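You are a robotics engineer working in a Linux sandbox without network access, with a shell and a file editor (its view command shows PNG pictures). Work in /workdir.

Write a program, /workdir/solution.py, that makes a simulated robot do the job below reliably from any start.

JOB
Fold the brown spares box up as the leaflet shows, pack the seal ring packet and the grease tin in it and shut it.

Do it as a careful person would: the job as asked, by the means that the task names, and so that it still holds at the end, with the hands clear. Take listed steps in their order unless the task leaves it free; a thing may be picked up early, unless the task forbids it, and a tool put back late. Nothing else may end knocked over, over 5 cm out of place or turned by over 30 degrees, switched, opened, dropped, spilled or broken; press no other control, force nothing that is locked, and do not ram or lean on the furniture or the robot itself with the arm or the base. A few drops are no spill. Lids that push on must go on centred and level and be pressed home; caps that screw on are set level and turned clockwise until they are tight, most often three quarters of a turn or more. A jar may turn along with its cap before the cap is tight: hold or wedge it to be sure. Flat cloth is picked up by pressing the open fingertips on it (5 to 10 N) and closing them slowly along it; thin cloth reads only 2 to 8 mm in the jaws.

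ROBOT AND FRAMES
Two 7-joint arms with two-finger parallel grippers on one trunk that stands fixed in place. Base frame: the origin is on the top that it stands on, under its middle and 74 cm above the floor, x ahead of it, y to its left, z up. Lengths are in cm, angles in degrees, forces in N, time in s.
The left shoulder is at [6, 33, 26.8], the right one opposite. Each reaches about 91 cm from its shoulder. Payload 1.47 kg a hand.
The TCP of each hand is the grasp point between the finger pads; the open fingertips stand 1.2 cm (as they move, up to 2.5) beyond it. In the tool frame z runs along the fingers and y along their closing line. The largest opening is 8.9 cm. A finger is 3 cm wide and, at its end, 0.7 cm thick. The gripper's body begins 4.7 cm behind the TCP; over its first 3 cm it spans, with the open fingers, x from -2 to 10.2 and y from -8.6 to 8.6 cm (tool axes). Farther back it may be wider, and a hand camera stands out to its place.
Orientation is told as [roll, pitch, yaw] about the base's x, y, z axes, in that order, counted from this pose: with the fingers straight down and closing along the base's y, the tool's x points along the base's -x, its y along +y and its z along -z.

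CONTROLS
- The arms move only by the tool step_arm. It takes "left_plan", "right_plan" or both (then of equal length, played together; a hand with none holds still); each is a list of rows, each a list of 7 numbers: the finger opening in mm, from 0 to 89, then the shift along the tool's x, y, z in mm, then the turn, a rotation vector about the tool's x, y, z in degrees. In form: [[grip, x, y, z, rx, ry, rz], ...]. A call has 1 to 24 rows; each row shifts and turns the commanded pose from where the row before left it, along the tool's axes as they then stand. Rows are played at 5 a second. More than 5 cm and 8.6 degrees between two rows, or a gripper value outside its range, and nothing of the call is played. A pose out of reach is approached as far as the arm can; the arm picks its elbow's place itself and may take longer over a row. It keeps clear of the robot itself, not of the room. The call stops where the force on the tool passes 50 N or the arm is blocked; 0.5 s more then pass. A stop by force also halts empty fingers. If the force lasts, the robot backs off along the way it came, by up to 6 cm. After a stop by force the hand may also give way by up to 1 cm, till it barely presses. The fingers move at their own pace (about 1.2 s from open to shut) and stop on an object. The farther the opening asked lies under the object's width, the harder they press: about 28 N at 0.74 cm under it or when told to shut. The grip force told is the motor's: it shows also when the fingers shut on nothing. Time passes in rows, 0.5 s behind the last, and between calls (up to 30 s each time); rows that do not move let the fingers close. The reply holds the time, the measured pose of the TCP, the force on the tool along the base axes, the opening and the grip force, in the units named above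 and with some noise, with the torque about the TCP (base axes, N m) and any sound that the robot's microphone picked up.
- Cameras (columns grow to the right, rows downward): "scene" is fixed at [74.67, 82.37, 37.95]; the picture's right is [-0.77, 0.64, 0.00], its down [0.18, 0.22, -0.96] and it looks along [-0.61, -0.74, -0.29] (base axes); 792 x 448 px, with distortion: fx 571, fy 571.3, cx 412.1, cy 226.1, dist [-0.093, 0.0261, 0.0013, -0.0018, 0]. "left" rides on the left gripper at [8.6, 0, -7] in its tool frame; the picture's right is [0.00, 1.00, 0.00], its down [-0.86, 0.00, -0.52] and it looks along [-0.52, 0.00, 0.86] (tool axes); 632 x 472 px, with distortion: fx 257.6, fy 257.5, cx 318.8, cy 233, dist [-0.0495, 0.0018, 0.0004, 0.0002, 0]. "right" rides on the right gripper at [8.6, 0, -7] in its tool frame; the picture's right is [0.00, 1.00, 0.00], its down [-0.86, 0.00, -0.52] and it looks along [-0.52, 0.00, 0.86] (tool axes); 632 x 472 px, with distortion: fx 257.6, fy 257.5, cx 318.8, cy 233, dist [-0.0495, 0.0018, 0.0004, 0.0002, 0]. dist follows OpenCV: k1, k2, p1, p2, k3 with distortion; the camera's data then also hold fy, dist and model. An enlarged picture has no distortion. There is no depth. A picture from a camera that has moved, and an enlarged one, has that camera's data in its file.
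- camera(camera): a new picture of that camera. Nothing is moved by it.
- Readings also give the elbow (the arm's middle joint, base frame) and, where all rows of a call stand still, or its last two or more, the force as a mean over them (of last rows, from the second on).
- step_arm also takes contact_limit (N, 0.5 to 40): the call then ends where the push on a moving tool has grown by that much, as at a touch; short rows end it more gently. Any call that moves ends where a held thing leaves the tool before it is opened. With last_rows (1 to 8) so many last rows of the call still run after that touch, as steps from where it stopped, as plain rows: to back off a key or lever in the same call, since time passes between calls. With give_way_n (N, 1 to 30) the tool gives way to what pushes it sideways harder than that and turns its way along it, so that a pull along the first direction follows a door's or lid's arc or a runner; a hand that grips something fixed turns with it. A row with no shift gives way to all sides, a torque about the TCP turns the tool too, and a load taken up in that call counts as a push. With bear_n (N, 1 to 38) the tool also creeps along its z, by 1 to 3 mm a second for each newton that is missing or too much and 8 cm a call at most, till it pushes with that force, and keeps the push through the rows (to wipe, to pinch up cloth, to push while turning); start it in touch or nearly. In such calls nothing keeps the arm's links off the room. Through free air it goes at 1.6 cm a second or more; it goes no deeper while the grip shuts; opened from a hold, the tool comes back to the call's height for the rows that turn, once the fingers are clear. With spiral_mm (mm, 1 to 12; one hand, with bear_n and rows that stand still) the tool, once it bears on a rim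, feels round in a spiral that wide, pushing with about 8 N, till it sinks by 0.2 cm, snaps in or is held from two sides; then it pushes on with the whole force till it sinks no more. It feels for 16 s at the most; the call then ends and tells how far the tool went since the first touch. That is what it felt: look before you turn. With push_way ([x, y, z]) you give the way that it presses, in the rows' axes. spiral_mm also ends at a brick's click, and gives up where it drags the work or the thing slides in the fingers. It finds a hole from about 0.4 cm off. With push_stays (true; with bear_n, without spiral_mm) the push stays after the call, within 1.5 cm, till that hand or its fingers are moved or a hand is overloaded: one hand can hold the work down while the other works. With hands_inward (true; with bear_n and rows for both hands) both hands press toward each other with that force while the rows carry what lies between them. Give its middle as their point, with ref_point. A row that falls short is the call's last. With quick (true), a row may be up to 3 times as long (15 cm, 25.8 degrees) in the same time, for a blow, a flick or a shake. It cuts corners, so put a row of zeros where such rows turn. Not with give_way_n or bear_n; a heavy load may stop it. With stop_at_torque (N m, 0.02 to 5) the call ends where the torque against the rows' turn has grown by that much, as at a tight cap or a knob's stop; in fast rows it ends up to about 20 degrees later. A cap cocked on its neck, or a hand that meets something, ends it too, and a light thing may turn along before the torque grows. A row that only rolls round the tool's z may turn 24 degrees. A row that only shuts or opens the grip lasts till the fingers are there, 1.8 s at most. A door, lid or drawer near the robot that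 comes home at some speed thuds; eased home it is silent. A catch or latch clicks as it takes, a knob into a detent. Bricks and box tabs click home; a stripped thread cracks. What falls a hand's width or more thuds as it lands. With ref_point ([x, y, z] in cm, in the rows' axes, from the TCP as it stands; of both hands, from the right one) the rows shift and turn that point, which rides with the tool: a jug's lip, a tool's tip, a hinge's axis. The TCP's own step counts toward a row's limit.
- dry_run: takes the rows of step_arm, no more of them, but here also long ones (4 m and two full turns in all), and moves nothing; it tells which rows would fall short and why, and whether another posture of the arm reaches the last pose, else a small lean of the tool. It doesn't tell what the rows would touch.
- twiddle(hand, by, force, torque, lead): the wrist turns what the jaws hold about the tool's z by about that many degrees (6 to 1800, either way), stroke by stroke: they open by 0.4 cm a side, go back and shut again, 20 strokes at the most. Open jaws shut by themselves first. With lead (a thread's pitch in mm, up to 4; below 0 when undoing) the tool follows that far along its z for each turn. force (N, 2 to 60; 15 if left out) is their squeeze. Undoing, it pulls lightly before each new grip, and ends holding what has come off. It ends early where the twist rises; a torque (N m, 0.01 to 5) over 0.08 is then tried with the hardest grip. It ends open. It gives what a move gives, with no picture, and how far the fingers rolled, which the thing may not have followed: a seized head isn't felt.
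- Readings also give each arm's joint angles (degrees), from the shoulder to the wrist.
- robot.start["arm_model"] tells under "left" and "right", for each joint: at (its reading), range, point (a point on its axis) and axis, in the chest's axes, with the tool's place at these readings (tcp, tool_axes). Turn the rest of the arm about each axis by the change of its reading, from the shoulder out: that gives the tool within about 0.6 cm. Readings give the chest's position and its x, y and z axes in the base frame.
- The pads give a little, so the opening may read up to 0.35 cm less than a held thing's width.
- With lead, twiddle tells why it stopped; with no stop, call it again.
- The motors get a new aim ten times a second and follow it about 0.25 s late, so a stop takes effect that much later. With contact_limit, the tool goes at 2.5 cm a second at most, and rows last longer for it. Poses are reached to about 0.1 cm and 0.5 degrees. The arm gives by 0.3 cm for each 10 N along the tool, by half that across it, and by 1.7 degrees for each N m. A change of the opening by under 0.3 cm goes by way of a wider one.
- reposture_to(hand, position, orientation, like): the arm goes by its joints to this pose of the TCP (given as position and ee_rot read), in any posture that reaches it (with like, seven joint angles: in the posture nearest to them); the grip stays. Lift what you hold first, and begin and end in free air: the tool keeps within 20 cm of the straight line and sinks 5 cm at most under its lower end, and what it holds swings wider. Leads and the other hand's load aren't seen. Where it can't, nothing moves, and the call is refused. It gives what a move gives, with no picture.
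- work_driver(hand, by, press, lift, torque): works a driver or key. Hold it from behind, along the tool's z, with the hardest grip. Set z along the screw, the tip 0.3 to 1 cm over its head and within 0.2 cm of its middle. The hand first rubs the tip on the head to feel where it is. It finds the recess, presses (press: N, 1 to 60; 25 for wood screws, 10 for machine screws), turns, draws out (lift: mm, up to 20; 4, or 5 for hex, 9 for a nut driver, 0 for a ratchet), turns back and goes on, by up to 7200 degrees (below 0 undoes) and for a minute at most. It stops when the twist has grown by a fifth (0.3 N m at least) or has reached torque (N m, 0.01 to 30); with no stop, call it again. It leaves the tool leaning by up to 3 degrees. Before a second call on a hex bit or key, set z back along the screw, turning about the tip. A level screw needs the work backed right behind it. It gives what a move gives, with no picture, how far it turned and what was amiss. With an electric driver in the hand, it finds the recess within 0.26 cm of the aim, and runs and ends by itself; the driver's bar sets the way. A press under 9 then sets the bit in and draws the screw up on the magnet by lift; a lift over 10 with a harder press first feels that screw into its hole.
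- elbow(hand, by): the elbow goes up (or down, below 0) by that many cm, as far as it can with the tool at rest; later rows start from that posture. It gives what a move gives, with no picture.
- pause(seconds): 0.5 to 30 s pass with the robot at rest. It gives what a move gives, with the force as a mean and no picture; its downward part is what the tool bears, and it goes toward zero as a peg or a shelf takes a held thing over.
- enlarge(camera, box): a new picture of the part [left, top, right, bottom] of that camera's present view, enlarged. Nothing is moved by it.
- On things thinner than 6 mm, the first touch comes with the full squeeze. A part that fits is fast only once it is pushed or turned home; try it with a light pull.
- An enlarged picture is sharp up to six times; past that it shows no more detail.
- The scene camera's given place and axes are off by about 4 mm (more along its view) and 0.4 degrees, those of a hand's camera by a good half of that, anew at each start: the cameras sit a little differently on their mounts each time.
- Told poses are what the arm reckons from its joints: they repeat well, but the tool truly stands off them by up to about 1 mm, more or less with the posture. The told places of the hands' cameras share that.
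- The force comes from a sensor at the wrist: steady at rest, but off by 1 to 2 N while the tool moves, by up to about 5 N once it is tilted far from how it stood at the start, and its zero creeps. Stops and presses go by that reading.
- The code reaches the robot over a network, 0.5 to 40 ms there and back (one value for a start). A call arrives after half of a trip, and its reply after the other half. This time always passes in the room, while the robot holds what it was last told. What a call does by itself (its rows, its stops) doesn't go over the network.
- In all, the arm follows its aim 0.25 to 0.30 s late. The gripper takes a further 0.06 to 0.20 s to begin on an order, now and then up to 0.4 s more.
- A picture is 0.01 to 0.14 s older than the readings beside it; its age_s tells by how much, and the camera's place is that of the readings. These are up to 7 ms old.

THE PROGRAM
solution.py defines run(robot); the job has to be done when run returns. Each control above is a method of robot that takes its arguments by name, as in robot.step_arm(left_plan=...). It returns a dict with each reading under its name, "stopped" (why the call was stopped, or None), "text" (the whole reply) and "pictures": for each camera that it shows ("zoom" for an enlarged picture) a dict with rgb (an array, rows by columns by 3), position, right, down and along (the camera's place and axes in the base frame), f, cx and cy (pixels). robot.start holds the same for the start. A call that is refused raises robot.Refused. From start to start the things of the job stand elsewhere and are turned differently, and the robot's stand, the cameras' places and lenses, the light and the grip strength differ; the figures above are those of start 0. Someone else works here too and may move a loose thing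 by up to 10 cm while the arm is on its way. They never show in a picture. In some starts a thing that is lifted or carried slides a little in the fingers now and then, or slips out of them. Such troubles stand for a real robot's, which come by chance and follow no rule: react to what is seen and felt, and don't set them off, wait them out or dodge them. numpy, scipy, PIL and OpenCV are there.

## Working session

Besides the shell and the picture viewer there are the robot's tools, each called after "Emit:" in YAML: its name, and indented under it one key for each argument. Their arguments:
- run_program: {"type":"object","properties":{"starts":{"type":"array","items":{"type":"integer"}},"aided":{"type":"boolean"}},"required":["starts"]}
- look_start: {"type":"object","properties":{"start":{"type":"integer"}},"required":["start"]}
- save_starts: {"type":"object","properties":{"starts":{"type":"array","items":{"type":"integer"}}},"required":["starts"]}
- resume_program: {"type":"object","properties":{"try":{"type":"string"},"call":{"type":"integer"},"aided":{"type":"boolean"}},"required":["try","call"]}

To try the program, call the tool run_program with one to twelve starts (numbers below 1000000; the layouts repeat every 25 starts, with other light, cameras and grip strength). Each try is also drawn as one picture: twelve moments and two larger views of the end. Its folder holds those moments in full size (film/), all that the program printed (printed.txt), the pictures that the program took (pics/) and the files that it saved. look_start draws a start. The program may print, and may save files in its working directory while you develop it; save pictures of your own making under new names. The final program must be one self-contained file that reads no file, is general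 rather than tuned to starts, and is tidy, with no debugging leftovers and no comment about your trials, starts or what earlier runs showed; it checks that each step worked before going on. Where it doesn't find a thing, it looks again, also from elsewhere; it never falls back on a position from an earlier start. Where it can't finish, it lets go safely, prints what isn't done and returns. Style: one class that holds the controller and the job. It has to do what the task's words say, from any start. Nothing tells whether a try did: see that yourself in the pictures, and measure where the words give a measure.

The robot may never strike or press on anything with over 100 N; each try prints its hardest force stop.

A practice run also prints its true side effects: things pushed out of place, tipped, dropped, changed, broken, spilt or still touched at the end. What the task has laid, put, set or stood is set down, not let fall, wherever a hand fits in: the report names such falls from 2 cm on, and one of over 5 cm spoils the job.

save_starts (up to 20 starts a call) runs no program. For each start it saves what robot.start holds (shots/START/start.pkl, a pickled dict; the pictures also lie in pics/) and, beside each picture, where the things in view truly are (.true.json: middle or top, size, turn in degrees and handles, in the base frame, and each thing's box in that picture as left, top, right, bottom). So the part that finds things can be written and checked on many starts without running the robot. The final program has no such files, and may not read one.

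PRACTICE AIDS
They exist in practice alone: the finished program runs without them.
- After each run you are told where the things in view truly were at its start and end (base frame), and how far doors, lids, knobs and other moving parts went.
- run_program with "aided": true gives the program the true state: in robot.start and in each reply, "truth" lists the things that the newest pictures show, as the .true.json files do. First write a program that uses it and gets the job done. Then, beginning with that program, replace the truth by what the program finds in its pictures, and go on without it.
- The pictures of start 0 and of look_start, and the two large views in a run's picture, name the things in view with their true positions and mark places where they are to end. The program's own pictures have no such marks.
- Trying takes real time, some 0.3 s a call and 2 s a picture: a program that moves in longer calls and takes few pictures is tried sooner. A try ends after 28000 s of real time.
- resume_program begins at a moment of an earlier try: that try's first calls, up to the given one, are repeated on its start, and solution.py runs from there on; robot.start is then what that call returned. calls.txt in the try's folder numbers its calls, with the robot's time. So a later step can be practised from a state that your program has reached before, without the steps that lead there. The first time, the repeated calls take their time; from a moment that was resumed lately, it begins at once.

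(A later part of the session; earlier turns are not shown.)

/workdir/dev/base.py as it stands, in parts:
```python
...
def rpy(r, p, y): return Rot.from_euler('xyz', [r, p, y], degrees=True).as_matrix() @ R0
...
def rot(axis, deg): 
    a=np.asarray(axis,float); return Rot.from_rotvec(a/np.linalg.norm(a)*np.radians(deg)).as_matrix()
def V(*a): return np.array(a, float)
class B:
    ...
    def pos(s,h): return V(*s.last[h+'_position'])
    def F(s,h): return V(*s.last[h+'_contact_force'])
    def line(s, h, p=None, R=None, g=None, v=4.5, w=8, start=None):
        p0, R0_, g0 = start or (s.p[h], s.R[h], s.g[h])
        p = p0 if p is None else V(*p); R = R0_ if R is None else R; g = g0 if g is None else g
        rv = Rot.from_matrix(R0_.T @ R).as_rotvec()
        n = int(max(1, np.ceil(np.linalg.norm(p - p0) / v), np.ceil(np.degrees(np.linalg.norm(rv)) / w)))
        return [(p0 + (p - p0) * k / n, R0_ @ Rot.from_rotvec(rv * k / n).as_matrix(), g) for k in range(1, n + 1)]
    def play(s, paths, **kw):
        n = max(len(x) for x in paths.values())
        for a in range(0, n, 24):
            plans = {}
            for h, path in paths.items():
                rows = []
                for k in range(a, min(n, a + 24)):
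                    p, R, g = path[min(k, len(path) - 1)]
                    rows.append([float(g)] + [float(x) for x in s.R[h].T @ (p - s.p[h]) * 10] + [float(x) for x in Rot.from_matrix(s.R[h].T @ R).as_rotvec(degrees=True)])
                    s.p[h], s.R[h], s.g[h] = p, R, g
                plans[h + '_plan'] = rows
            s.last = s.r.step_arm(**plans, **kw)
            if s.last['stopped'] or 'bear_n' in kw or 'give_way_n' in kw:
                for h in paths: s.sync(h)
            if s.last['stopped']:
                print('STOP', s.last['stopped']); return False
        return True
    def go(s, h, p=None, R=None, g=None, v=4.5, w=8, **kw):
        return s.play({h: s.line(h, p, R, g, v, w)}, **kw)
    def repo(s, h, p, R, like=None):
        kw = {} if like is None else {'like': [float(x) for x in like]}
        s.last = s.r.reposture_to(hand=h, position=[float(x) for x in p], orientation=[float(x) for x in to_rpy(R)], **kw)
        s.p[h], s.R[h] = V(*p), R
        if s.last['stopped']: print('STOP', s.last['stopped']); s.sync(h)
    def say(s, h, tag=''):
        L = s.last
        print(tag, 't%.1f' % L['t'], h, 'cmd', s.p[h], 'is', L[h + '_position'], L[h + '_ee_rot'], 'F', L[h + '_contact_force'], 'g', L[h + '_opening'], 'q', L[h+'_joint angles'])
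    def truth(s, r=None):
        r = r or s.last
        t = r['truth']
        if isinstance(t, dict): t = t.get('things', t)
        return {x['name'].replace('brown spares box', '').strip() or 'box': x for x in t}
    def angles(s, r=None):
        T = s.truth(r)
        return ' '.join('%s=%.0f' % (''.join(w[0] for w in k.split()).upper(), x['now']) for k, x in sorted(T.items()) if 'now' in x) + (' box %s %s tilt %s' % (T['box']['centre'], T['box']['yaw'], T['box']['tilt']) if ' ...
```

Emit:
run_program:
  starts: [10]
  aided: true

```text
start 10: the program ran to its end; ended at 75 s after 34 calls; force stops 0; side effects: spares is still touched; picture: runs/006_start10/film.png
truly, at the start (base frame, cm): brown spares box middle [23.7, 7.5, 0.2], turned 1.0 degrees; seal ring packet middle [24.5, -26.1, 0.9], turned 120.0 degrees; brown spares box inside top [23.7, 7.7, 0.3], turned 1.0 degrees; grease tin middle [11.6, -23.1, 0.9], turned -118.0 degrees; brown spares box right side middle [35.6, 7.7, 0.2], turned to 0.0 degrees (shut 90.0, open 0.0); brown spares box right front ear middle [35.7, -4.6, 0.2], turned to -0.0 degrees (shut 90.0, open 0.0); brown spares box right back ear middle [35.4, 19.9, 0.2], turned to 0.0 degrees (shut 90.0, open 0.0); brown spares box front wall middle [23.9, -4.8, 0.2], turned to -0.0 degrees (shut 90.0, open 0.0); brown spares box back wall middle [23.6, 19.9, 0.2], turned to -0.0 degrees (shut 90.0, open 0.0); brown spares box wall top middle [23.9, -7.8, 0.2], turned to -0.0 degrees (shut 90.0, open 0.0); brown spares box inner wall middle [24.0, -10.7, 0.2], turned to -0.0 degrees (shut 90.0, open 0.0); brown spares box right lid wing middle [34.2, 32.1, 0.2], turned to 0.0 degrees (shut 90.0,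 open 0.0); brown spares box lid middle [23.5, 31.7, 0.2], turned to 0.0 degrees (shut 90.0, open 0.0); brown spares box left side middle [11.9, 7.4, 0.2], turned to 0.0 degrees (shut 90.0, open 0.0); brown spares box left front ear middle [12.1, -4.9, 0.2], turned to -0.0 degrees (shut 90.0, open 0.0); brown spares box left back ear middle [11.8, 19.6, 0.2], turned to 0.0 degrees (shut 90.0, open 0.0)
truly, at the end (base frame, cm): brown spares box middle [23.0, 5.9, 0.2], turned 0.0 degrees; seal ring packet middle [24.5, -26.1, 0.9], turned 120.0 degrees; brown spares box inside top [23.0, 6.1, 0.3], turned 0.0 degrees; brown spares box right side middle [34.8, 5.8, 0.4], turned to 5.2 degrees (shut 90.0, open 0.0); brown spares box right front ear middle [34.7, -6.4, 0.4], turned to -0.0 degrees (shut 90.0, open 0.0); brown spares box back wall middle [23.1, 18.3, 0.2], turned to 0.1 degrees (shut 90.0, open 0.0); brown spares box left side middle [11.2, 6.0, 0.2], turned to 0.1 degrees (shut 90.0, open 0.0); brown spares box left back ear middle [11.3, 18.3, 0.2], turned to 0.1 degrees (shut 90.0, open 0.0); brown spares box front wall middle [22.9, -6.4, 0.2], turned to -0.0 degrees (shut 90.0, open 0.0); brown spares box right back ear middle [34.9, 18.1, 0.4], turned to 0.0 degrees (shut 90.0, open 0.0); brown spares box wall top middle [22.9, -9.4, 0.2], turned to -0.0 degrees (shut 90.0, open 0.0); brown spares box left front ear middle [11.1, -6.2, 0.2], turned to -0.0 degrees (shut 90.0, open 0.0); brown spares box inner wall middle [22.9, -12.3, 0.2], turned to -0.0 degrees (shut 90.0, open 0.0); brown spares box lid middle [23.2, 30.1, 0.2], turned to -0.1 degrees (shut 90.0, open 0.0); brown spares box left lid wing middle [12.4, 30.5, 0.2], turned to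 0.0 degrees (shut 90.0, open 0.0); brown spares box right lid wing middle [34.0, 30.3, 0.2], turned to 0.0 degrees (shut 90.0, open 0.0)
truly, parts that move: brown spares box right side turns from 90 (shut) to 0 (open) degrees: 0 at the start, 0 to 24.4 on the way, 5.2 at the end; brown spares box right front ear turns from 90 (shut) to 0 (open) degrees: -0 at the start, -0 to -0 on the way, -0 at the end; brown spares box right back ear turns from 90 (shut) to 0 (open) degrees: 0 at the start, 0 to 0 on the way, 0 at the end; brown spares box front wall turns from 90 (shut) to 0 (open) degrees: -0 at the start, -0 to -0 on the way, -0 at the end; brown spares box back wall turns from 90 (shut) to 0 (open) degrees: -0 at the start, -0 to 0.1 on the way, 0.1 at the end; brown spares box wall top turns from 90 (shut) to 0 (open) degrees: -0 at the start, -0 to -0 on the way, -0 at the end; brown spares box inner wall turns from 90 (shut) to 0 (open) degrees: -0 at the start, -0 to -0 on the way, -0 at the end; brown spares box right lid wing turns from 90 (shut) to 0 (open) degrees: 0 at the start, 0 to 0 on the way, 0 at the end
0, 0.2] 0.0 tilt 0
14.8 [10.5 -2.1  0.6] [-5.1  4.5 20. ] BW=0 FW=0 IW=-0 LFE=-0 LLW=0 LS=0 L=-0 RBE=0 RFE=-0 RLW=0 RS=2 WT=-0 box [23.0, 6.0, 0.2] 0.0 tilt 0
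3 [10.2 -2.8 -0.6] [-5.6  4.4 19.9] BW=0 FW=0 IW=-0 LFE=-0 LLW=0 LS=0 L=-0 RBE=0 RFE=-0 RLW=0 RS=4 WT=-0 box [23.0, 6.0, 0.2] 0.0 tilt 0
6 [11.1 -3.7 -0.9] [-5.8  4.3 19.9] BW=0 FW=0 IW=-0 LFE=-0 LLW=0 LS=0 L=-0 RBE=0 RFE=-0 RLW=0 RS=6 WT=-0 box [23.0, 6.0, 0.2] 0.0 tilt 0
10 [10.6 -3.2 -1.4] [-6.   3.9 19.9] BW=0 FW=0 IW=-0 LFE=-0 LLW=0 LS=0 L=-0 RBE=0 RFE=-0 RLW=0 RS=10 WT=-0 box [23.0, 6.0, 0.2] 0.0 tilt 0
20 [11.5 -3.7 -1.5] [-6.4  3.6 19.9] BW=0 FW=0 IW=-0 LFE=-0 LLW=0 LS=0 L=-0 RBE=0 RFE=-0 RLW=0 RS=16 WT=-0 box [22.9, 6.0, 0.2] 0.0 tilt 0
30 [11.3 -4.1  0. ] [-6.9  3.6 20.6] BW=0 FW=0 IW=-0 LFE=-0 LLW=0 LS=0 L=-0 RBE=0 RFE=-0 RLW=0 RS=24 WT=-0 box [22.9, 6.0, 0.2] 0.0 tilt 0
45 [0.  0.  0.2] [-6.4  3.3 20.1] BW=0 FW=0 IW=-0 LFE=-0 LLW=0 LS=0 L=-0 RBE=0 RFE=-0 RLW=0 RS=5 WT=-0 box [22.9, 6.0, 0.2] 0.0 tilt 0
60 [0.2 0.  0.1] [-6.1  3.  19.5] BW=0 FW=0 IW=-0 LFE=-0 LLW=0 LS=0 L=-0 RBE=0 RFE=-0 RLW=0 RS=5 WT=-0 box [22.9, 6.0, 0.2] 0.0 tilt 0
14 3 [0.  0.  0.3] [-5.7  2.8 19.4] BW=0 FW=0 IW=-0 LFE=-0 LLW=0 LS=0 L=-0 RBE=0 RFE=-0 RLW=0 RS=5 WT=-0 box [23.0, 6.0, 0.2] 0.0 tilt 0
9.8 3.5 [ 0.  -0.2  0.2] [-5.7  2.9 19.5] BW=0 FW=0 IW=-0 LFE=-0 LLW=0 LS=0 L=-0 RBE=0 RFE=-0 RLW=0 RS=5 WT=-0 box [23.0, 6.0, 0.2] 0.0 tilt 0
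14 3.5 [ 0.  -0.1  0.3] [-5.4  2.8 19.2] BW=0 FW=0 IW=-0 LFE=-0 LLW=0 LS=0 L=-0 RBE=0 RFE=-0 RLW=0 RS=5 WT=-0 box [23.0, 6.0, 0.2] 0.0 tilt 0
8 3.5 [0.1 0.1 0.3] [-5.   2.6 18.7] BW=0 FW=0 IW=-0 LFE=-0 LLW=0 LS=0 L=-0 RBE=0 RFE=-0 RLW=0 RS=5 WT=-0 box [23.0, 6.0, 0.2] 0.0 tilt 0
13 3.5 [ 0.1 -0.2  0.4] [-4.6  2.8 18.6] BW=0 FW=0 IW=-0 LFE=-0 LLW=0 LS=0 L=-0 RBE=0 RFE=-0 RLW=0 RS=5 WT=-0 box [23.0, 5.9, 0.2] 0.0 tilt 0
7 3 [0.1 0.  0.3] [-4.3  2.4 18.3] BW=0 FW=-0 IW=-0 LFE=-0 LLW=0 LS=0 L=-0 RBE=0 RFE=-0 RLW=0 RS=5 WT=-0 box [23.0, 5.9, 0.2] 0.0 tilt 0
13 3 [-0.1  0.   0.1] [-4.7  2.2 18.5] BW=0 FW=-0 IW=-0 LFE=-0 LLW=0 LS=0 L=-0 RBE=0 RFE=-0 RLW=0 RS=5 WT=-0 box [23.0, 5.9, 0.2] 0.0 tilt 0
6 2.5 [ 0.  -0.2  0.3] [-4.6  2.4 18.7] BW=0 FW=-0 IW=-0 LFE=-0 LLW=0 LS=0 L=-0 RBE=0 RFE=-0 RLW=0 RS=5 WT=-0 box [23.0, 5.9, 0.2] 0.0 tilt 0
13 3 [0.  0.1 0.3] [-4.2  2.2 18.3] BW=0 FW=-0 IW=-0 LFE=-0 LLW=0 LS=0 L=-0 RBE=0 RFE=-0 RLW=0 RS=5 WT=-0 box [23.0, 5.9, 0.2] 0.0 tilt 0
BW=0 FW=-0 IW=-0 LFE=-0 LLW=0 LS=0 L=-0 RBE=0 RFE=-0 RLW=0 RS=5 WT=-0 box [23.0, 5.9, 0.2] 0.0 tilt 0
64.73954701423645
```

```bash
cd /workdir/runs/006_start10; head -14 printed.txt; python3 /workdir/dev/vis.py 2 700 film/06* film/11*
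```

```text
 t7.5 left cmd [24. 13. 12.] is [23.99, 12.98, 12.0] [-0.2, -0.1, -90.0] F [-0.3, 0.0, -0.2] g 0.0 q [-10.4, -57.2, 59.5, 160.7, 51.5, 68.4, 97.4]
 t9.2 right cmd [ 34. -15.  12.] is [33.96, -14.96, 11.99] [-0.2, 0.1, 90.2] F [0.1, 0.0, -0.1] g 0.0 q [-11.3, -23.2, 45.3, 152.8, 22.6, 46.1, 105.4]
STOP stopped in row 11 (left hand): the force on the tool changed by as much as was asked; the commanded pose now lies on the row's line, as far along as the tool got
 t13.2 left cmd [23.99 13.03  2.77] is [23.99, 13.03, 2.77] [-0.2, -0.1, -90.1] F [-0.1, -0.2, 0.7] g 0.0 q [-10.2, -22.1, 69.8, 166.6, 46.3, 29.6, 105.8]
 t16.0 left cmd [20.99  9.03  2.67] is [20.99, 9.02, 2.74] [-0.1, 0.0, -90.0] F [0.3, 1.8, 4.8] g 0.0 q [-6.9, -21.4, 75.7, 164.0, 45.8, 29.6, 115.9]
BW=0 FW=0 IW=-0 LBE=0 LFE=-0 LLW=0 LS=0 L=-0 RBE=0 RFE=-0 RS=0 WT=-0 box [23.1, 6.2, 0.2] 0.0 tilt 0
BW=0 FW=0 IW=-0 LFE=-0 LLW=0 LS=0 L=-0 RBE=0 RFE=-0 RLW=0 RS=0 WT=-0 box [23.1, 6.2, 0.2] 0.0 tilt 0
 t17.8 left cmd [20.99  9.03  2.27] is [21.0, 9.0, 2.71] [-0.2, 0.1, -90.0] F [-4.4, 7.5, 21.4] g 0.0 q [-7.4, -21.1, 76.0, 163.8, 45.4, 29.7, 116.1]
 t25.3 right cmd [38.9  0.2  1.8] is [38.93, 0.25, 1.86] [-0.1, 0.0, 90.1] F [0.0, 0.0, 0.3] g 0.0 q [1.0, 29.1, 43.5, 127.3, -35.0, 35.9, 160.1]
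15.4 [ 5.8  0.3 -0.2] [-3.9  5.6 20.2] BW=0 FW=0 IW=-0 LFE=-0 LLW=0 LS=0 L=-0 RBE=0 RFE=-0 RLW=0 RS=2 WT=-0 box [23.1, 6.1, 0.2] 0.0 tilt 0
15.1 [ 8.6 -1.  -0.1] [-4.5  5.2 19.8] BW=0 FW=0 IW=-0 LFE=-0 LLW=0 LS=0 L=-0 RBE=0 RFE=-0 RLW=0 RS=2 WT=-0 box [23.1, 6.1, 0.2] 0.0 tilt 0
15.0 [ 9.5 -1.5 -0.2] [-4.8  4.8 19.8] BW=0 FW=0 IW=-0 LFE=-0 LLW=0 LS=0 L=-0 RBE=0 RFE=-0 RLW=0 RS=2 WT=-0 box [23.0, 6.1, 0.2] 0.0 tilt 0
14.9 [10.7 -1.9  0.6] [-4.8  4.7 20. ] BW=0 FW=0 IW=-0 LFE=-0 LLW=0 LS=0 L=-0 RBE=0 RFE=-0 RLW=0 RS=2 WT=-0 box [23.0, 6.0, 0.2] 0.0 tilt 0
14.8 [10.5 -2.1  0.6] [-5.1  4.5 20. ] BW=0 FW=0 IW=-0 LFE=-0 LLW=0 LS=0 L=-0 RBE=0 RFE=-0 RLW=0 RS=2 WT=-0 box [23.0, 6.0, 0.2] 0.0 tilt 0
```

View /tmp/a.png

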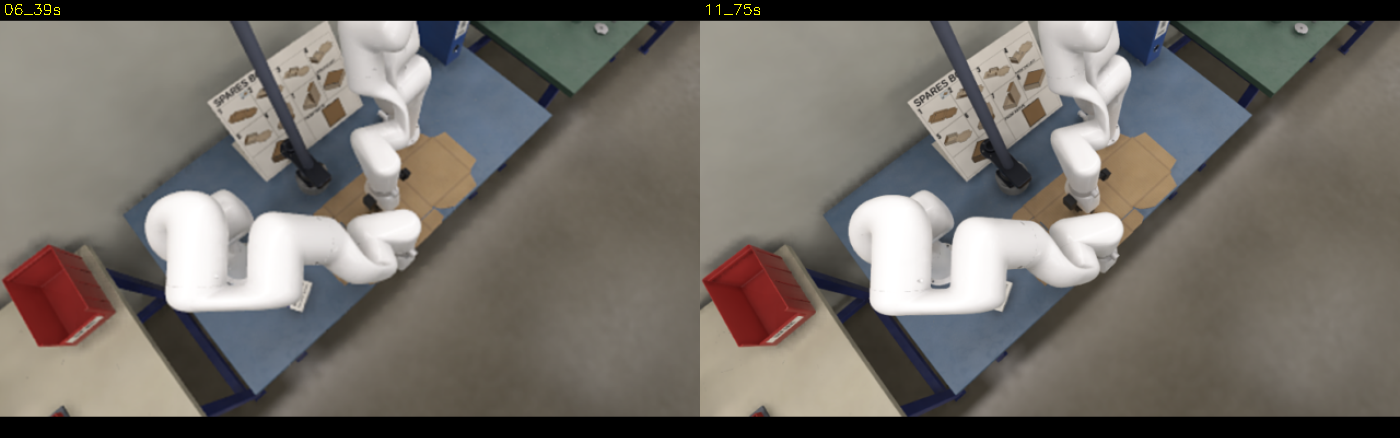

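```bash
cd /workdir; cat >> dev/base.py <<'E'
import builtins
def print(*a):
    with open('log.txt','a') as f: builtins.print(*a,file=f)
def frame(b):
    T=b.truth(); c=V(*T['box']['centre']); a=T['box']['yaw']; c[2]=0
    if 'front wall' in T and 'lid' in T:
        d=V(*T['lid']['pivot'])-V(*T['front wall']['pivot']); a=np.degrees(np.arctan2(-d[0],d[1]))
    Rb=rot([0,0,1],a)
    return (lambda u,v,z: c+Rb@V(u,v,z)),a
def ang(b,*names):
    A=b.angles().split(' box')
    return ' '.join(x for x in A[0].split() if (x.split('=')[0] in names or abs(float(x.split('=')[1]))>0.6))+(A[1] if len(A)>1 else '')
E
cat > dev/e2.py <<'E'
def run(robot):
    b = B(robot); t0=time.time()
    b.play({'left':b.line('left',g=0),'right':b.line('right',g=0)})
    W,a=frame(b)
    b.repo('left', W(0,8,12), rpy(0,0,-90)); b.say('left')
    b.repo('right', [34, -15, 12], rpy(0,0,90)); b.say('right')
    b.go('left',W(0,8,3.3)); b.go('left',W(0,8,2),v=0.1,contact_limit=3); b.say('left')
    for dz in (0.1,0.15,0.25):
      b.go('left',b.p['left']+V(0,0,-dz))
      for k in range(3):
        b.go('left',b.p['left']+V(0,-1,0),v=0.25); print(b.F('left'),ang(b))
    b.go('left',b.p['left']+V(0,0,1.5)); W,a=frame(b)
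    b.go('left',W(3,6,3.3)); b.go('left',W(3,6,2.4),v=.3); b.say('left')
    v=-6
    b.go('right',W(15.5,v,8),rpy(0,0,90+a)); b.go('right',W(15.5,v,3.))
    b.go('right',W(15.5,v,2.2),v=0.1,contact_limit=2); b.say('right'); z=max(2.45,b.pos('right')[2])+0.05
    for u in (15.3,15.1,15.0,14.9,14.8):
        b.go('right',W(u,v,z),v=0.2); print(u,b.F('right'),b.F('left'),ang(b))
    for th in (3,6,10,20,30,45):
        t=np.radians(th); b.go('right',W(9.15+.65+5.0*np.cos(t),v,z+(5*np.sin(t) if th<15 else 1.2)),v=0.2); print(th,b.F('right'),b.F('left'),ang(b))
    for u,zz in ((16,1.2),(12,1.2),(16,1.5),(10.4,2.5),(15,2.5),(10.4,2.5),(15,2.5),(9,2.5),(14,2.5),(8,2.5),(13,2.5),(7,2.3),(13,2.3),(6,2),(13,2),(6,1.),(12,1)):
        if u==6 and zz==1: b.go('right',W(6,v,z+2),v=1)
        if u==12 and zz==1: b.go('right',W(6,v,z+2),v=1); zz=2
        b.go('right',W(u,v,z+zz),v=1); print(u,zz,b.F('right'),ang(b))
    b.last=robot.pause(seconds=10); print(ang(b))
    print(time.time()-t0)
E
cat dev/base.py dev/e2.py > solution.py
```

```text
(no output)
```

Emit:
run_program:
  starts: [14]
  aided: true

```text
start 14: the program ran to its end; ended at 91 s after 54 calls; force stops 1, the hardest at 50 N; side effects: spares is still touched; picture: runs/007_start14/film.png
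truly, at the start (base frame, cm): brown spares box middle [19.7, 12.4, 0.2], turned -8.0 degrees; seal ring packet middle [22.8, -27.3, 0.9], turned -96.0 degrees; brown spares box inside top [19.7, 12.5, 0.3], turned -8.0 degrees; grease tin middle [15.0, -13.9, 0.9], turned -146.0 degrees; brown spares box right side middle [31.4, 10.7, 0.2], turned to -0.0 degrees (shut 90.0, open 0.0); brown spares box right front ear middle [29.6, -1.4, 0.2], turned to -0.0 degrees (shut 90.0, open 0.0); brown spares box right back ear middle [33.1, 22.8, 0.2], turned to 0.0 degrees (shut 90.0, open 0.0); brown spares box front wall middle [17.9, 0.2, 0.2], turned to -0.0 degrees (shut 90.0, open 0.0); brown spares box wall top middle [17.5, -2.8, 0.2], turned to -0.0 degrees (shut 90.0, open 0.0); brown spares box back wall middle [21.4, 24.6, 0.2], turned to -0.0 degrees (shut 90.0, open 0.0); brown spares box inner wall middle [17.0, -5.7, 0.2], turned to -0.0 degrees (shut 90.0, open 0.0); brown spares box right lid wing middle [33.9, 35.0, 0.2], turned to 0.0 degrees (shut 90.0, open 0.0)
truly, at the end (base frame, cm): brown spares box middle [20.2, 7.0, 0.2], turned -8.0 degrees; brown spares box inside top [20.2, 7.1, 0.3], turned -8.0 degrees; grease tin middle [14.8, -15.7, 0.9], turned -154.0 degrees; brown spares box right side middle [31.9, 5.3, 0.2], turned to 0.0 degrees (shut 90.0, open 0.0); brown spares box back wall middle [21.9, 19.2, 0.2], turned to 0.0 degrees (shut 90.0, open 0.0); brown spares box right front ear middle [30.2, -6.8, 0.2], turned to 0.2 degrees (shut 90.0, open 0.0); brown spares box right back ear middle [33.6, 17.4, 0.2], turned to 0.2 degrees (shut 90.0, open 0.0); brown spares box front wall middle [18.5, -5.3, 0.2], turned to 0.2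 degrees (shut 90.0, open 0.0); brown spares box wall top middle [18.1, -8.2, 0.2], turned to 0.0 degrees (shut 90.0, open 0.0); brown spares box left side middle [8.5, 8.6, 0.2], turned to 0.1 degrees (shut 90.0, open 0.0); brown spares box left back ear middle [10.2, 20.7, 0.2], turned to 0.3 degrees (shut 90.0, open 0.0); brown spares box inner wall middle [17.7, -11.1, 0.2], turned to 0.0 degrees (shut 90.0, open 0.0); brown spares box lid middle [23.5, 30.8, 0.2], turned to -0.0 degrees (shut 90.0, open 0.0); brown spares box right lid wing middle [34.3, 29.7, 0.2], turned to -0.0 degrees (shut 90.0, open 0.0); brown spares box left lid wing middle [12.9, 32.7, 0.2], turned to 0.0 degrees (shut 90.0, open 0.0); brown spares box left front ear middle [6.8, -3.5, 0.2], turned to -0.0 degrees (shut 90.0, open 0.0)
truly, parts that move: brown spares box right side turns from 90 (shut) to 0 (open) degrees: -0 at the start, -0 to 0.3 on the way, 0 at the end; brown spares box right front ear turns from 90 (shut) to 0 (open) degrees: -0 at the start, -0 to 0.2 on the way, 0.2 at the end; brown spares box right back ear turns from 90 (shut) to 0 (open) degrees: 0 at the start, 0 to 0.2 on the way, 0.2 at the end; brown spares box front wall turns from 90 (shut) to 0 (open) degrees: -0 at the start, -0 to 0.3 on the way, 0.2 at the end; brown spares box wall top turns from 90 (shut) to 0 (open) degrees: -0 at the start, -0 to -0 on the way, 0 at the end; brown spares box back wall turns from 90 (shut) to 0 (open) degrees: -0 at the start, -0 to 0.1 on the way, 0 at the end; brown spares box inner wall turns from 90 (shut) to 0 (open) degrees: -0 at the start, -0 to -0 on the way, 0 at the end; brown spares box right lid wing turns from 90 (shut) to 0 (open) degrees: 0 at the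 start, 0 to 0 on the way, -0 at the end
```

```bash
cd /workdir; cat $(ls -d runs/* | tail -1)/log.txt
```

```text
 t7.8 left cmd [20.81 20.32 12.  ] is [20.86, 20.32, 11.98] [-0.2, 0.1, -90.1] F [0.0, 0.3, 0.3] g 0.0 q [6.9, -66.2, 39.4, 174.5, 37.9, 70.7, 100.5]
 t13.0 right cmd [ 34. -15.  12.] is [33.95, -15.04, 12.01] [0.0, 0.0, 89.9] F [0.0, 0.2, 0.3] g 0.0 q [-43.9, -58.3, 72.2, 148.5, 58.6, 71.8, 77.8]
STOP stopped in row 7 (left hand): the force on the tool changed by as much as was asked; the commanded pose now lies on the row's line, as far along as the tool got
 t17.3 left cmd [20.82 20.33  2.74] is [20.82, 20.33, 2.74] [-0.1, 0.0, -90.1] F [0.4, -0.1, 0.1] g 0.0 q [73.7, -38.7, -56.1, 180.2, -56.2, 38.6, 163.7]
[0.4 1.3 3.3]  [19.7, 11.9, 0.2] -8.0 tilt 0
[-0.7  2.   5.5]  [19.8, 11.5, 0.2] -8.0 tilt 0
[0.  1.4 3.9]  [19.9, 11.0, 0.2] -8.0 tilt 0
[-1.7  4.2 11.6]  [19.9, 10.2, 0.2] -8.0 tilt 0
[0.1 2.3 8.4]  [19.9, 9.4, 0.2] -8.0 tilt 0
[-0.6  3.9 10.6]  [20.0, 8.6, 0.2] -8.0 tilt 0
[-0.5  7.1 19.2]  [20.2, 7.7, 0.2] -8.0 tilt 0
STOP stopped in row 4 (left hand): the force on the tool passed its limit at 50 N (the readings are from after the stop); the commanded pose is now the measured one
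[ 0.2 -0.4  1.3]  [20.2, 7.1, 0.2] -8.0 tilt 0
[ 0.  -0.1 -0.1]  [20.2, 7.0, 0.2] -8.0 tilt 0
 t34.4 left cmd [24.02 12.51  2.4 ] is [24.11, 12.5, 2.73] [0.0, 0.0, -90.1] F [-1.1, 2.3, 10.1] g 0.0 q [98.7, -15.7, -59.1, 167.1, -33.4, 24.9, 161.3]
 t39.0 right cmd [34.69 -1.14  2.2 ] is [34.66, -1.13, 2.19] [0.0, 0.0, 81.8] F [-0.5, -0.4, 0.4] g 0.0 q [-55.2, -61.6, 100.7, 131.4, 73.9, 64.1, 98.1]
15.3 [-0.5  0.   0.2] [-1.4  2.7 10.8]  [20.2, 7.0, 0.2] -8.0 tilt 0
15.1 [ 0.  -0.2  0.3] [-1.2  2.6 10.9]  [20.2, 7.0, 0.2] -8.0 tilt 0
15.0 [ 0.  -0.1  1.6] [-1.2  2.2 10.8]  [20.2, 7.0, 0.2] -8.0 tilt 0
14.9 [1.2 0.3 2.4] [-1.1  2.1 10.5]  [20.2, 7.0, 0.2] -8.0 tilt 0
14.8 [1.6 0.2 3.4] [-1.3  2.3 10.5]  [20.2, 7.0, 0.2] -8.0 tilt 0
3 [-0.1 -0.3  0.2] [-1.3  2.7 10.7]  [20.2, 7.0, 0.2] -8.0 tilt 0
6 [ 0.3 -0.3  0.3] [-1.2  2.4 10.4]  [20.2, 7.0, 0.2] -8.0 tilt 0
10 [-0.1  0.   0.3] [-1.3  2.4 10.8]  [20.2, 7.0, 0.2] -8.0 tilt 0
20 [-0.3 -0.3  0. ] [-1.1  2.3 10.6]  [20.2, 7.0, 0.2] -8.0 tilt 0
30 [ 0.1 -0.2  0.4] [-1.3  2.  10.6]  [20.2, 7.0, 0.2] -8.0 tilt 0
45 [-0.5 -0.4  0.6] [-1.   2.4 10.7]  [20.2, 7.0, 0.2] -8.0 tilt 0
16 1.2 [-0.2 -0.1  0.9]  [20.2, 7.0, 0.2] -8.0 tilt 0
12 1.2 [-0.1 -0.6 -0.1]  [20.2, 7.0, 0.2] -8.0 tilt 0
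16 1.5 [ 0.  -0.3  0.4]  [20.2, 7.0, 0.2] -8.0 tilt 0
10.4 2.5 [-0.3 -0.3  0.5]  [20.2, 7.0, 0.2] -8.0 tilt 0
15 2.5 [ 0.1 -0.7  0.2]  [20.2, 7.0, 0.2] -8.0 tilt 0
10.4 2.5 [0.1 0.  0.6]  [20.2, 7.0, 0.2] -8.0 tilt 0
15 2.5 [-0.3 -0.6  0.2]  [20.2, 7.0, 0.2] -8.0 tilt 0
9 2.5 [-0.1 -0.5  0.6]  [20.2, 7.0, 0.2] -8.0 tilt 0
14 2.5 [-0.6 -0.4  0.1]  [20.2, 7.0, 0.2] -8.0 tilt 0
8 2.5 [-0.2  0.   0. ]  [20.2, 7.0, 0.2] -8.0 tilt 0
13 2.5 [ 0.1 -0.4  0.2]  [20.2, 7.0, 0.2] -8.0 tilt 0
7 2.3 [-0.2 -0.5  0.1]  [20.2, 7.0, 0.2] -8.0 tilt 0
13 2.3 [0.1 0.1 0.6]  [20.2, 7.0, 0.2] -8.0 tilt 0
6 2 [-0.3 -0.2  0.4]  [20.2, 7.0, 0.2] -8.0 tilt 0
13 2 [-0.1 -0.2  0.4]  [20.2, 7.0, 0.2] -8.0 tilt 0
6 1.0 [-0.3 -0.2  0.2]  [20.2, 7.0, 0.2] -8.0 tilt 0
12 2 [-0.2 -0.2  0.4]  [20.2, 7.0, 0.2] -8.0 tilt 0
 [20.2, 7.0, 0.2] -8.0 tilt 0
83.4672679901123
```

```bash
cd /workdir; cat > dev/e2.py <<'E'
def run(robot):
    b = B(robot); t0=time.time()
    W,a=frame(b)
    b.repo('left', W(0,6,12), rpy(0,0,180)); b.say('left')
    b.go('left',W(0,6,2.2)); b.go('left',W(0,6,1),v=0.1,contact_limit=3); b.say('left')
    for f in (5,10,20):
      b.go('left',bear_n=f)
      for k in range(2):
        b.go('left',b.p['left']+V(0.3,2,0),v=0.4,bear_n=f,push_stays=True); print(b.pos('left'),b.F('left'),ang(b))
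    print(b.last['text'][:400])
    b.go('left',b.p['left']+V(0,0,2)); W,a=frame(b)
    b.go('left',W(0,6,3),rpy(0,0,180+a)); b.go('left',W(0,6,1.7)); b.go('left',bear_n=25,push_stays=True); b.say('left')
    v=-6
    R=rot([0,0,1],a)@rot([0,1,0],5)@rpy(0,0,90)
    tip=V(0,-4.44,1.2)
    def go(u,z,**k): b.go('right',W(u,v,z)-R@tip,R,**k)
    b.repo('right', W(15,v,10)-R@tip, R); b.say('right')
    go(14.9,0.6); go(14.9,-0.3,v=0.1,contact_limit=2); b.say('right'); z=(b.pos('right')+R@tip)[2]; print('z',z)
    for u in (14.6,14.45,14.35,14.25,14.15):
        go(u,z,v=0.2); print(u,b.F('right'),b.F('left'),ang(b))
    for th in (3,6,10,20,30,45):
        t=np.radians(th); go(9.15+5.0*np.cos(t),z+(5*np.sin(t) if th<25 else 2),v=0.2); print(th,b.F('right'),b.F('left'),ang(b))
    for u,zz in ((14.5,1.5),(9.4,2.5),(13,2.5),(9.4,2.5),(13,2.5),(8,2.5),(12,2.5),(7,2.5),(11,2.5),(6,2.3),(10,2.3),(5,1.5),(9,1.5)):
        go(u,z+zz,v=1); print(u,zz,b.F('right'),ang(b))
    b.last=robot.pause(seconds=10); print(ang(b))
    go(5,z+1.5,v=1); print(b.F('right'),ang(b)); b.last=robot.pause(seconds=10); print(b.F('right'),ang(b)); go(9,z+1.5,v=1); print(ang(b))
    print(time.time()-t0)
E
cat dev/base.py dev/e2.py > solution.py; cat > /workdir/dev/l <<'E'
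#!/bin/bash
cd /workdir; cat $(ls -d runs/* | tail -${1:-1} | head -1)/log.txt
E
chmod +x dev/l
```

```text
(no output)
```

Emit:
run_program:
  starts: [20]
  aided: true

```text
start 20: the program ran to its end; ended at 85 s after 47 calls; force stops 0; side effects: spares is still touched; spares back is still touched; picture: runs/008_start20/film.png
truly, at the start (base frame, cm): brown spares box middle [19.4, -10.0, 0.2], turned -2.0 degrees; seal ring packet middle [18.4, -51.5, 0.9], turned 145.0 degrees; brown spares box inside top [19.4, -9.9, 0.3], turned -2.0 degrees; grease tin middle [25.7, -36.9, 0.9], turned 155.0 degrees; brown spares box right back ear middle [31.7, 1.8, 0.2], turned to 0.0 degrees (shut 90.0, open 0.0); brown spares box right side middle [31.2, -10.5, 0.2], turned to 0.0 degrees (shut 90.0, open 0.0); brown spares box right lid wing middle [31.1, 14.0, 0.2], turned to 0.0 degrees (shut 90.0, open 0.0); brown spares box back wall middle [19.9, 2.3, 0.2], turned to -0.0 degrees (shut 90.0, open 0.0); brown spares box right front ear middle [30.8, -22.7, 0.2], turned to -0.0 degrees (shut 90.0, open 0.0); marker pen middle [-15.0, -54.0, 0.9], turned 110.0 degrees; parts bin middle [-19.0, -91.0, 6.3], turned 90.0 degrees; brown spares box lid middle [20.3, 14.1, 0.2], turned to 0.0 degrees (shut 90.0, open 0.0)
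truly, at the end (base frame, cm): brown spares box middle [21.1, -3.3, 0.2], turned -3.0 degrees; seal ring packet middle [18.4, -51.5, 0.9], turned 145.0 degrees; brown spares box inside top [21.1, -3.2, 0.3], turned -3.0 degrees; grease tin middle [25.7, -36.9, 0.9], turned 155.0 degrees; brown spares box back wall middle [21.6, 9.0, 0.2], turned to 0.1 degrees (shut 90.0, open 0.0); brown spares box front wall middle [20.5, -15.6, 0.2], turned to 0.1 degrees (shut 90.0, open 0.0); brown spares box right side middle [32.9, -3.9, 0.2], turned to 0.1 degrees (shut 90.0, open 0.0); brown spares box right front ear middle [32.3, -16.1, 0.2], turned to -0.0 degrees (shut 90.0, open 0.0); brown spares box wall top middle [20.4, -18.6, 0.2], turned to -0.0 degrees (shut 90.0, open 0.0); brown spares box left side middle [9.3, -2.8, 0.2], turned to 0.3 degrees (shut 90.0, open 0.0); brown spares box right back ear middle [33.4, 8.4, 0.2], turned to 0.2 degrees (shut 90.0, open 0.0); brown spares box left back ear middle [9.8, 9.4, 0.2], turned to 0.2 degrees (shut 90.0, open 0.0); brown spares box inner wall middle [20.3, -21.6, 0.2], turned to -0.0 degrees (shut 90.0, open 0.0); brown spares box left front ear middle [8.7, -15.0, 0.2], turned to -0.0 degrees (shut 90.0, open 0.0); brown spares box lid middle [22.2, 20.8, 0.2], turned to -0.0 degrees (shut 90.0, open 0.0); brown spares box right lid wing middle [32.9, 20.6, 0.2], turned to 0.2 degrees (shut 90.0, open 0.0)
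truly, parts that move: brown spares box right back ear turns from 90 (shut) to 0 (open) degrees: 0 at the start, 0 to 0.2 on the way, 0.2 at the end; brown spares box right side turns from 90 (shut) to 0 (open) degrees: 0 at the start, 0 to 9.3 on the way, 0.1 at the end; brown spares box right lid wing turns from 90 (shut) to 0 (open) degrees: 0 at the start, 0 to 0.2 on the way, 0.2 at the end; brown spares box back wall turns from 90 (shut) to 0 (open) degrees: -0 at the start, -0 to 0.1 on the way, 0.1 at the end; brown spares box right front ear turns from 90 (shut) to 0 (open) degrees: -0 at the start, -0 to -0 on the way, -0 at the end; brown spares box lid turns from 90 (shut) to 0 (open) degrees: 0 at the start, 0 to 0 on the way, -0 at the end; brown spares box left side turns from 90 (shut) to 0 (open) degrees: 0 at the start, 0 to 0.3 on the way, 0.3 at the end; brown spares box left back ear turns from 90 (shut) to 0 (open) degrees: 0 at the start, 0 to 0.2 on the way, 0.2 at the end
```

```bash
cd /workdir; bash dev/l
```

```text
 t4.0 left cmd [19.61 -4.   12.  ] is [19.65, -3.95, 11.99] [0.0, 0.0, -179.8] F [0.1, 0.1, 0.5] g 8.9 q [-18.8, -51.4, 81.5, 137.1, 56.5, 67.7, 28.1]
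STOP stopped in row 9 (left hand): the force on the tool changed by as much as was asked; the commanded pose now lies on the row's line, as far along as the tool got
 t7.7 left cmd [19.64 -4.    1.53] is [19.64, -4.0, 1.53] [0.0, 0.0, -179.9] F [-0.3, 0.2, 1.2] g 8.9 q [-32.6, -44.5, 106.3, 139.3, 64.8, 48.0, 24.9]
[19.95 -2.14  1.52] [-0.1 -1.6  3.2]  [19.7, -9.2, 0.2] -2.0 tilt 0
[20.16 -0.06  1.51] [-0.2 -1.8  4. ]  [19.9, -8.3, 0.2] -2.0 tilt 0
[20.57  1.66  1.47] [-0.9 -3.4  9.7]  [20.2, -7.3, 0.2] -2.0 tilt 0
[20.88  3.65  1.46] [-1.1 -3.8  8.6]  [20.5, -5.9, 0.2] -2.0 tilt 0
[21.16  5.19  1.35] [-2.1 -7.7 20.3]  [20.7, -4.8, 0.2] -2.0 tilt 0
[21.5   7.29  1.38] [-2.7 -6.7 19.1]  [21.0, -3.4, 0.2] -3.0 tilt 0
t: 20.5
left_position: [21.5, 7.29, 1.38]
left_ee_rot: [1.4, 0.1, 179.8]
left_contact_force: [-2.7, -6.7, 19.1]
left_still pressing with: 20
left_torque: [-0.5, 0.1, -0.08]
left_opening: 9.02
left_grip_force: 3.0
left_joint angles: [-22.3, -36.6, 94.0, 158.5, 68.9, 40.0, 10.4]
left_elbow: [-8.51, 21.38, 50.09]
right_position: [6.85, -73.0, 27.31]
right_ee_rot: [0.1, -0.1, 0.1]
right_contact_force:
STOP stopped in row 1 (left hand): the held thing left the tool; the commanded pose is now the measured one
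 t23.9 left cmd [21.26  2.66  1.49] is [21.26, 2.66, 1.49] [0.0, 0.0, 177.6] F [-3.5, 3.4, 14.4] g 8.93 q [-28.4, -38.1, 100.6, 150.3, 64.4, 42.3, 15.5]
 t26.7 right cmd [31.4  -9.77 11.58] is [31.43, -9.82, 11.63] [4.9, 0.2, 87.3] F [0.1, -0.1, 0.0] g 8.9 q [-22.1, -23.4, 62.5, 146.8, 30.2, 52.8, 110.1]
STOP stopped in row 8 (right hand): the force on the tool changed by as much as was asked; the commanded pose now lies on the row's line, as far along as the tool got
 t30.8 right cmd [31.3  -9.78  1.65] is [31.3, -9.78, 1.65] [5.0, 0.1, 87.2] F [-0.4, -0.2, 1.0] g 8.9 q [-72.0, -14.2, 117.4, 150.2, 33.1, 31.0, 108.9]
z 0.06759486449030283
14.6 [ 0.  -0.1 -0.1] [-6.1  4.4 26.4]  [21.0, -3.3, 0.2] -3.0 tilt 0
14.45 [0.1 0.  0. ] [-6.2  4.1 26.6]  [21.0, -3.3, 0.2] -3.0 tilt 0
14.35 [0.3 0.  0.1] [-6.   4.3 26.3]  [21.0, -3.3, 0.2] -3.0 tilt 0
14.25 [ 2.8  0.1 -0.5] [-5.9  4.4 26.5]  [21.0, -3.3, 0.2] -3.0 tilt 0
14.15 [ 4.  -1.   0.5] [-5.8  4.4 26.4]  [21.0, -3.3, 0.2] -3.0 tilt 0
3 [ 4.6 -0.7 -1.1] [-5.9  4.3 26.3] RS=3 [21.0, -3.3, 0.2] -3.0 tilt 0
6 [ 4.6 -0.6 -1.3] [-5.9  4.3 26.5] RS=5 [21.0, -3.3, 0.2] -3.0 tilt 0
10 [ 4.3 -0.1 -1.7] [-5.9  4.1 25.9] RS=9 [21.0, -3.3, 0.2] -3.0 tilt 0
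20 [-0.1  0.   0. ] [-5.8  4.  26. ]  [21.0, -3.3, 0.2] -3.0 tilt 0
30 [-0.2 -0.1  0. ] [-5.7  4.  26.2]  [21.0, -3.3, 0.2] -3.0 tilt 0
45 [0.2 0.1 0.1] [-5.8  4.  25.9]  [21.0, -3.3, 0.2] -3.0 tilt 0
14.5 1.5 [ 0.  -0.1  0.3]  [21.0, -3.3, 0.2] -3.0 tilt 0
9.4 2.5 [0.1 0.  0.2]  [21.0, -3.3, 0.2] -3.0 tilt 0
13 2.5 [ 0.2 -0.4 -0.1]  [21.0, -3.3, 0.2] -3.0 tilt 0
9.4 2.5 [ 0.  -0.1  0.2]  [21.0, -3.3, 0.2] -3.0 tilt 0
13 2.5 [-0.2  0.5  0.3]  [21.0, -3.3, 0.2] -3.0 tilt 0
8 2.5 [-0.2  0.3  0.2]  [21.0, -3.3, 0.2] -3.0 tilt 0
12 2.5 [-0.2  0.2  0. ]  [21.0, -3.3, 0.2] -3.0 tilt 0
7 2.5 [0.1 0.  0.1]  [21.0, -3.3, 0.2] -3.0 tilt 0
11 2.5 [-0.1  0.2  0.2]  [21.0, -3.3, 0.2] -3.0 tilt 0
6 2.3 [ 0.1 -0.1  0.2]  [21.1, -3.3, 0.2] -3.0 tilt 0
10 2.3 [-0.2  0.   0.2]  [21.1, -3.3, 0.2] -3.0 tilt 0
5 1.5 [0.2 0.  0.1]  [21.1, -3.3, 0.2] -3.0 tilt 0
9 1.5 [0.  0.  0.2]  [21.1, -3.3, 0.2] -3.0 tilt 0
 [21.1, -3.3, 0.2] -3.0 tilt 0
[-0.1 -0.2  0. ]  [21.1, -3.3, 0.2] -3.0 tilt 0
[0.1 0.  0.1]  [21.1, -3.3, 0.2] -3.0 tilt 0
 [21.1, -3.3, 0.2] -3.0 tilt 0
72.70921397209167
```

```bash
cd /workdir; python3 - <<'E'
s=open('dev/base.py').read()
s=s.replace("""        return s.play({h: s.line(h, p, R, g, v, w)}, **kw)
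""","""        path=s.line(h, p, R, g, v, w); ok=s.play({h: path}, **kw)
        if not ok and 'held thing' in s.last['stopped']: ok=s.play({h: s.line(h,*path[-1],v,w)}, **kw)
        return ok
""").replace("print('STOP', s.last['stopped']); return False","print('STOP', s.last['stopped'][11:75]); return False")
open('dev/base.py','w').write(s)
E
cat > dev/e2.py <<'E'
def run(robot):
    b = B(robot); t0=time.time()
    W,a=frame(b)
    b.go('left',g=50)
    b.repo('left', W(0,3,12), rpy(0,20,180)); b.say('left')
    b.go('left',W(0,3,3.5)); b.go('left',W(0,3,2),v=0.1,contact_limit=3); b.say('left')
    for f,sp in ((3,.4),(8,.4),(8,1.5)):
        b.go('left',bear_n=f,push_stays=True)
        b.go('left',b.p['left']+V(0.6,3,0),v=sp,bear_n=f,push_stays=True); print(b.pos('left'),b.F('left'),ang(b))
    b.go('left',b.p['left']+V(0,0,2)); W,a=frame(b)
    b.go('left',W(0,6,4),rpy(0,0,180+a)); b.go('left',W(0,6,2.8)); b.go('left',bear_n=25,push_stays=True); b.say('left')
    v=-6
    R=rot([0,0,1],a)@rpy(0,0,0)
    tip=V(1.5,0,2.5)
    def go(u,z,**k): b.go('right',W(u,v,z)-R@tip,R,**k)
    R=rot([0,0,1],a)@rpy(0,0,180);tip=V(-1.5,0,2.5)
    b.go('right',g=0)
    b.repo('right', W(15,v,10)-R@tip, R); b.say('right')
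    go(14.9,0.6); go(14.9,-0.3,v=0.1,contact_limit=2); z=(b.pos('right')+R@tip)[2]; print('z',z)
    for u,zz in ((14.4,0),(14.2,0),(14,0),(14,.3),(14,.8),(15,1)):
        go(u,z+zz,v=0.2); print(u,zz,b.F('right'),b.F('left'),ang(b))
    go(15,3); W,a=frame(b)
    R=rot([0,0,1],a)@rot([0,1,0],10)@rpy(0,0,90); tip=V(0,-4.44,1.2)
    go(15,3,g=89)
    go(14.9,0.6); go(14.9,-0.3,v=0.1,contact_limit=2); b.say('right'); z=(b.pos('right')+R@tip)[2]; print('z',z)
    for u in (14.3,14.1,13.9):
        go(u,z,v=0.2); print(u,b.F('right'),b.F('left'),ang(b))
    for th in (3,6,10,15,20,30,45):
        t=np.radians(th); go(9.15+4.7*np.cos(t),z+(5*np.sin(t) if th<25 else 2),v=0.2); print(th,b.F('right'),b.F('left'),ang(b))
    R=rot([0,0,1],a)@rpy(0,0,90)
    for u,zz in ((14.5,1.5),(9.4,2.5),(13,2.5),(9.4,2.5),(13,2.5),(8,2.5),(12,2.5),(7,2.5),(11,2.5),(6,2.3),(10,2.3)):
        go(u,z+zz,v=1); print(u,zz,b.F('right'),ang(b))
    b.last=robot.pause(seconds=10); print(ang(b))
    go(6,z+2.3,v=1); print(b.F('right'),ang(b)); b.last=robot.pause(seconds=10); print(b.F('right'),ang(b)); go(10,z+2.3,v=1); print(ang(b))
    print(time.time()-t0)
E
cat dev/base.py dev/e2.py > solution.py
```

```text
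(no output)
```

Emit:
run_program:
  starts: [20]
  aided: true

```text
start 20: the program ran to its end; ended at 92 s after 53 calls; force stops 0; side effects: spares is still touched; picture: runs/009_start20/film.png
truly, at the start (base frame, cm): brown spares box middle [19.4, -10.0, 0.2], turned -2.0 degrees; seal ring packet middle [18.4, -51.5, 0.9], turned 145.0 degrees; brown spares box inside top [19.4, -9.9, 0.3], turned -2.0 degrees; grease tin middle [25.7, -36.9, 0.9], turned 155.0 degrees; brown spares box right back ear middle [31.7, 1.8, 0.2], turned to 0.0 degrees (shut 90.0, open 0.0); brown spares box right side middle [31.2, -10.5, 0.2], turned to 0.0 degrees (shut 90.0, open 0.0); brown spares box right lid wing middle [31.1, 14.0, 0.2], turned to 0.0 degrees (shut 90.0, open 0.0); brown spares box back wall middle [19.9, 2.3, 0.2], turned to -0.0 degrees (shut 90.0, open 0.0); brown spares box right front ear middle [30.8, -22.7, 0.2], turned to -0.0 degrees (shut 90.0, open 0.0); marker pen middle [-15.0, -54.0, 0.9], turned 110.0 degrees; parts bin middle [-19.0, -91.0, 6.3], turned 90.0 degrees; brown spares box lid middle [20.3, 14.1, 0.2], turned to 0.0 degrees (shut 90.0, open 0.0)
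truly, at the end (base frame, cm): brown spares box middle [20.6, -6.7, 0.2], turned -3.0 degrees; seal ring packet middle [18.4, -51.5, 0.9], turned 145.0 degrees; brown spares box inside top [20.6, -6.5, 0.3], turned -3.0 degrees; grease tin middle [25.7, -36.9, 0.9], turned 155.0 degrees; brown spares box back wall middle [21.3, 5.6, 0.2], turned to 0.2 degrees (shut 90.0, open 0.0); brown spares box right side middle [32.4, -7.4, 0.2], turned to 0.1 degrees (shut 90.0, open 0.0); brown spares box front wall middle [19.9, -19.0, 0.2], turned to -0.0 degrees (shut 90.0, open 0.0); brown spares box right front ear middle [31.6, -19.6, 0.2], turned to -0.0 degrees (shut 90.0, open 0.0); brown spares box wall top middle [19.7, -21.9, 0.2], turned to -0.0 degrees (shut 90.0, open 0.0); brown spares box right back ear middle [33.1, 4.9, 0.2], turned to 0.1 degrees (shut 90.0, open 0.0); brown spares box left side middle [8.8, -6.0, 0.2], turned to 0.1 degrees (shut 90.0, open 0.0); brown spares box left back ear middle [9.5, 6.3, 0.2], turned to 0.1 degrees (shut 90.0, open 0.0); brown spares box inner wall middle [19.5, -24.9, 0.2], turned to -0.0 degrees (shut 90.0, open 0.0); brown spares box lid middle [22.0, 17.4, 0.2], turned to -0.2 degrees (shut 90.0, open 0.0); brown spares box left front ear middle [8.1, -18.2, 0.2], turned to -0.0 degrees (shut 90.0, open 0.0); brown spares box right lid wing middle [32.8, 17.1, 0.2], turned to 0.0 degrees (shut 90.0, open 0.0)
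truly, parts that move: brown spares box right back ear turns from 90 (shut) to 0 (open) degrees: 0 at the start, 0 to 0.1 on the way, 0.1 at the end; brown spares box right side turns from 90 (shut) to 0 (open) degrees: 0 at the start, 0 to 14.8 on the way, 0.1 at the end; brown spares box right lid wing turns from 90 (shut) to 0 (open) degrees: 0 at the start, 0 to 0 on the way, 0 at the end; brown spares box back wall turns from 90 (shut) to 0 (open) degrees: -0 at the start, -0 to 0.2 on the way, 0.2 at the end; brown spares box right front ear turns from 90 (shut) to 0 (open) degrees: -0 at the start, -0 to -0 on the way, -0 at the end; brown spares box lid turns from 90 (shut) to 0 (open) degrees: 0 at the start, -0.2 to 0 on the way, -0.2 at the end; brown spares box left side turns from 90 (shut) to 0 (open) degrees: 0 at the start, 0 to 0.1 on the way, 0.1 at the end; brown spares box left back ear turns from 90 (shut) to 0 (open) degrees: 0 at the start, 0 to 0.1 on the way, 0.1 at the end
```

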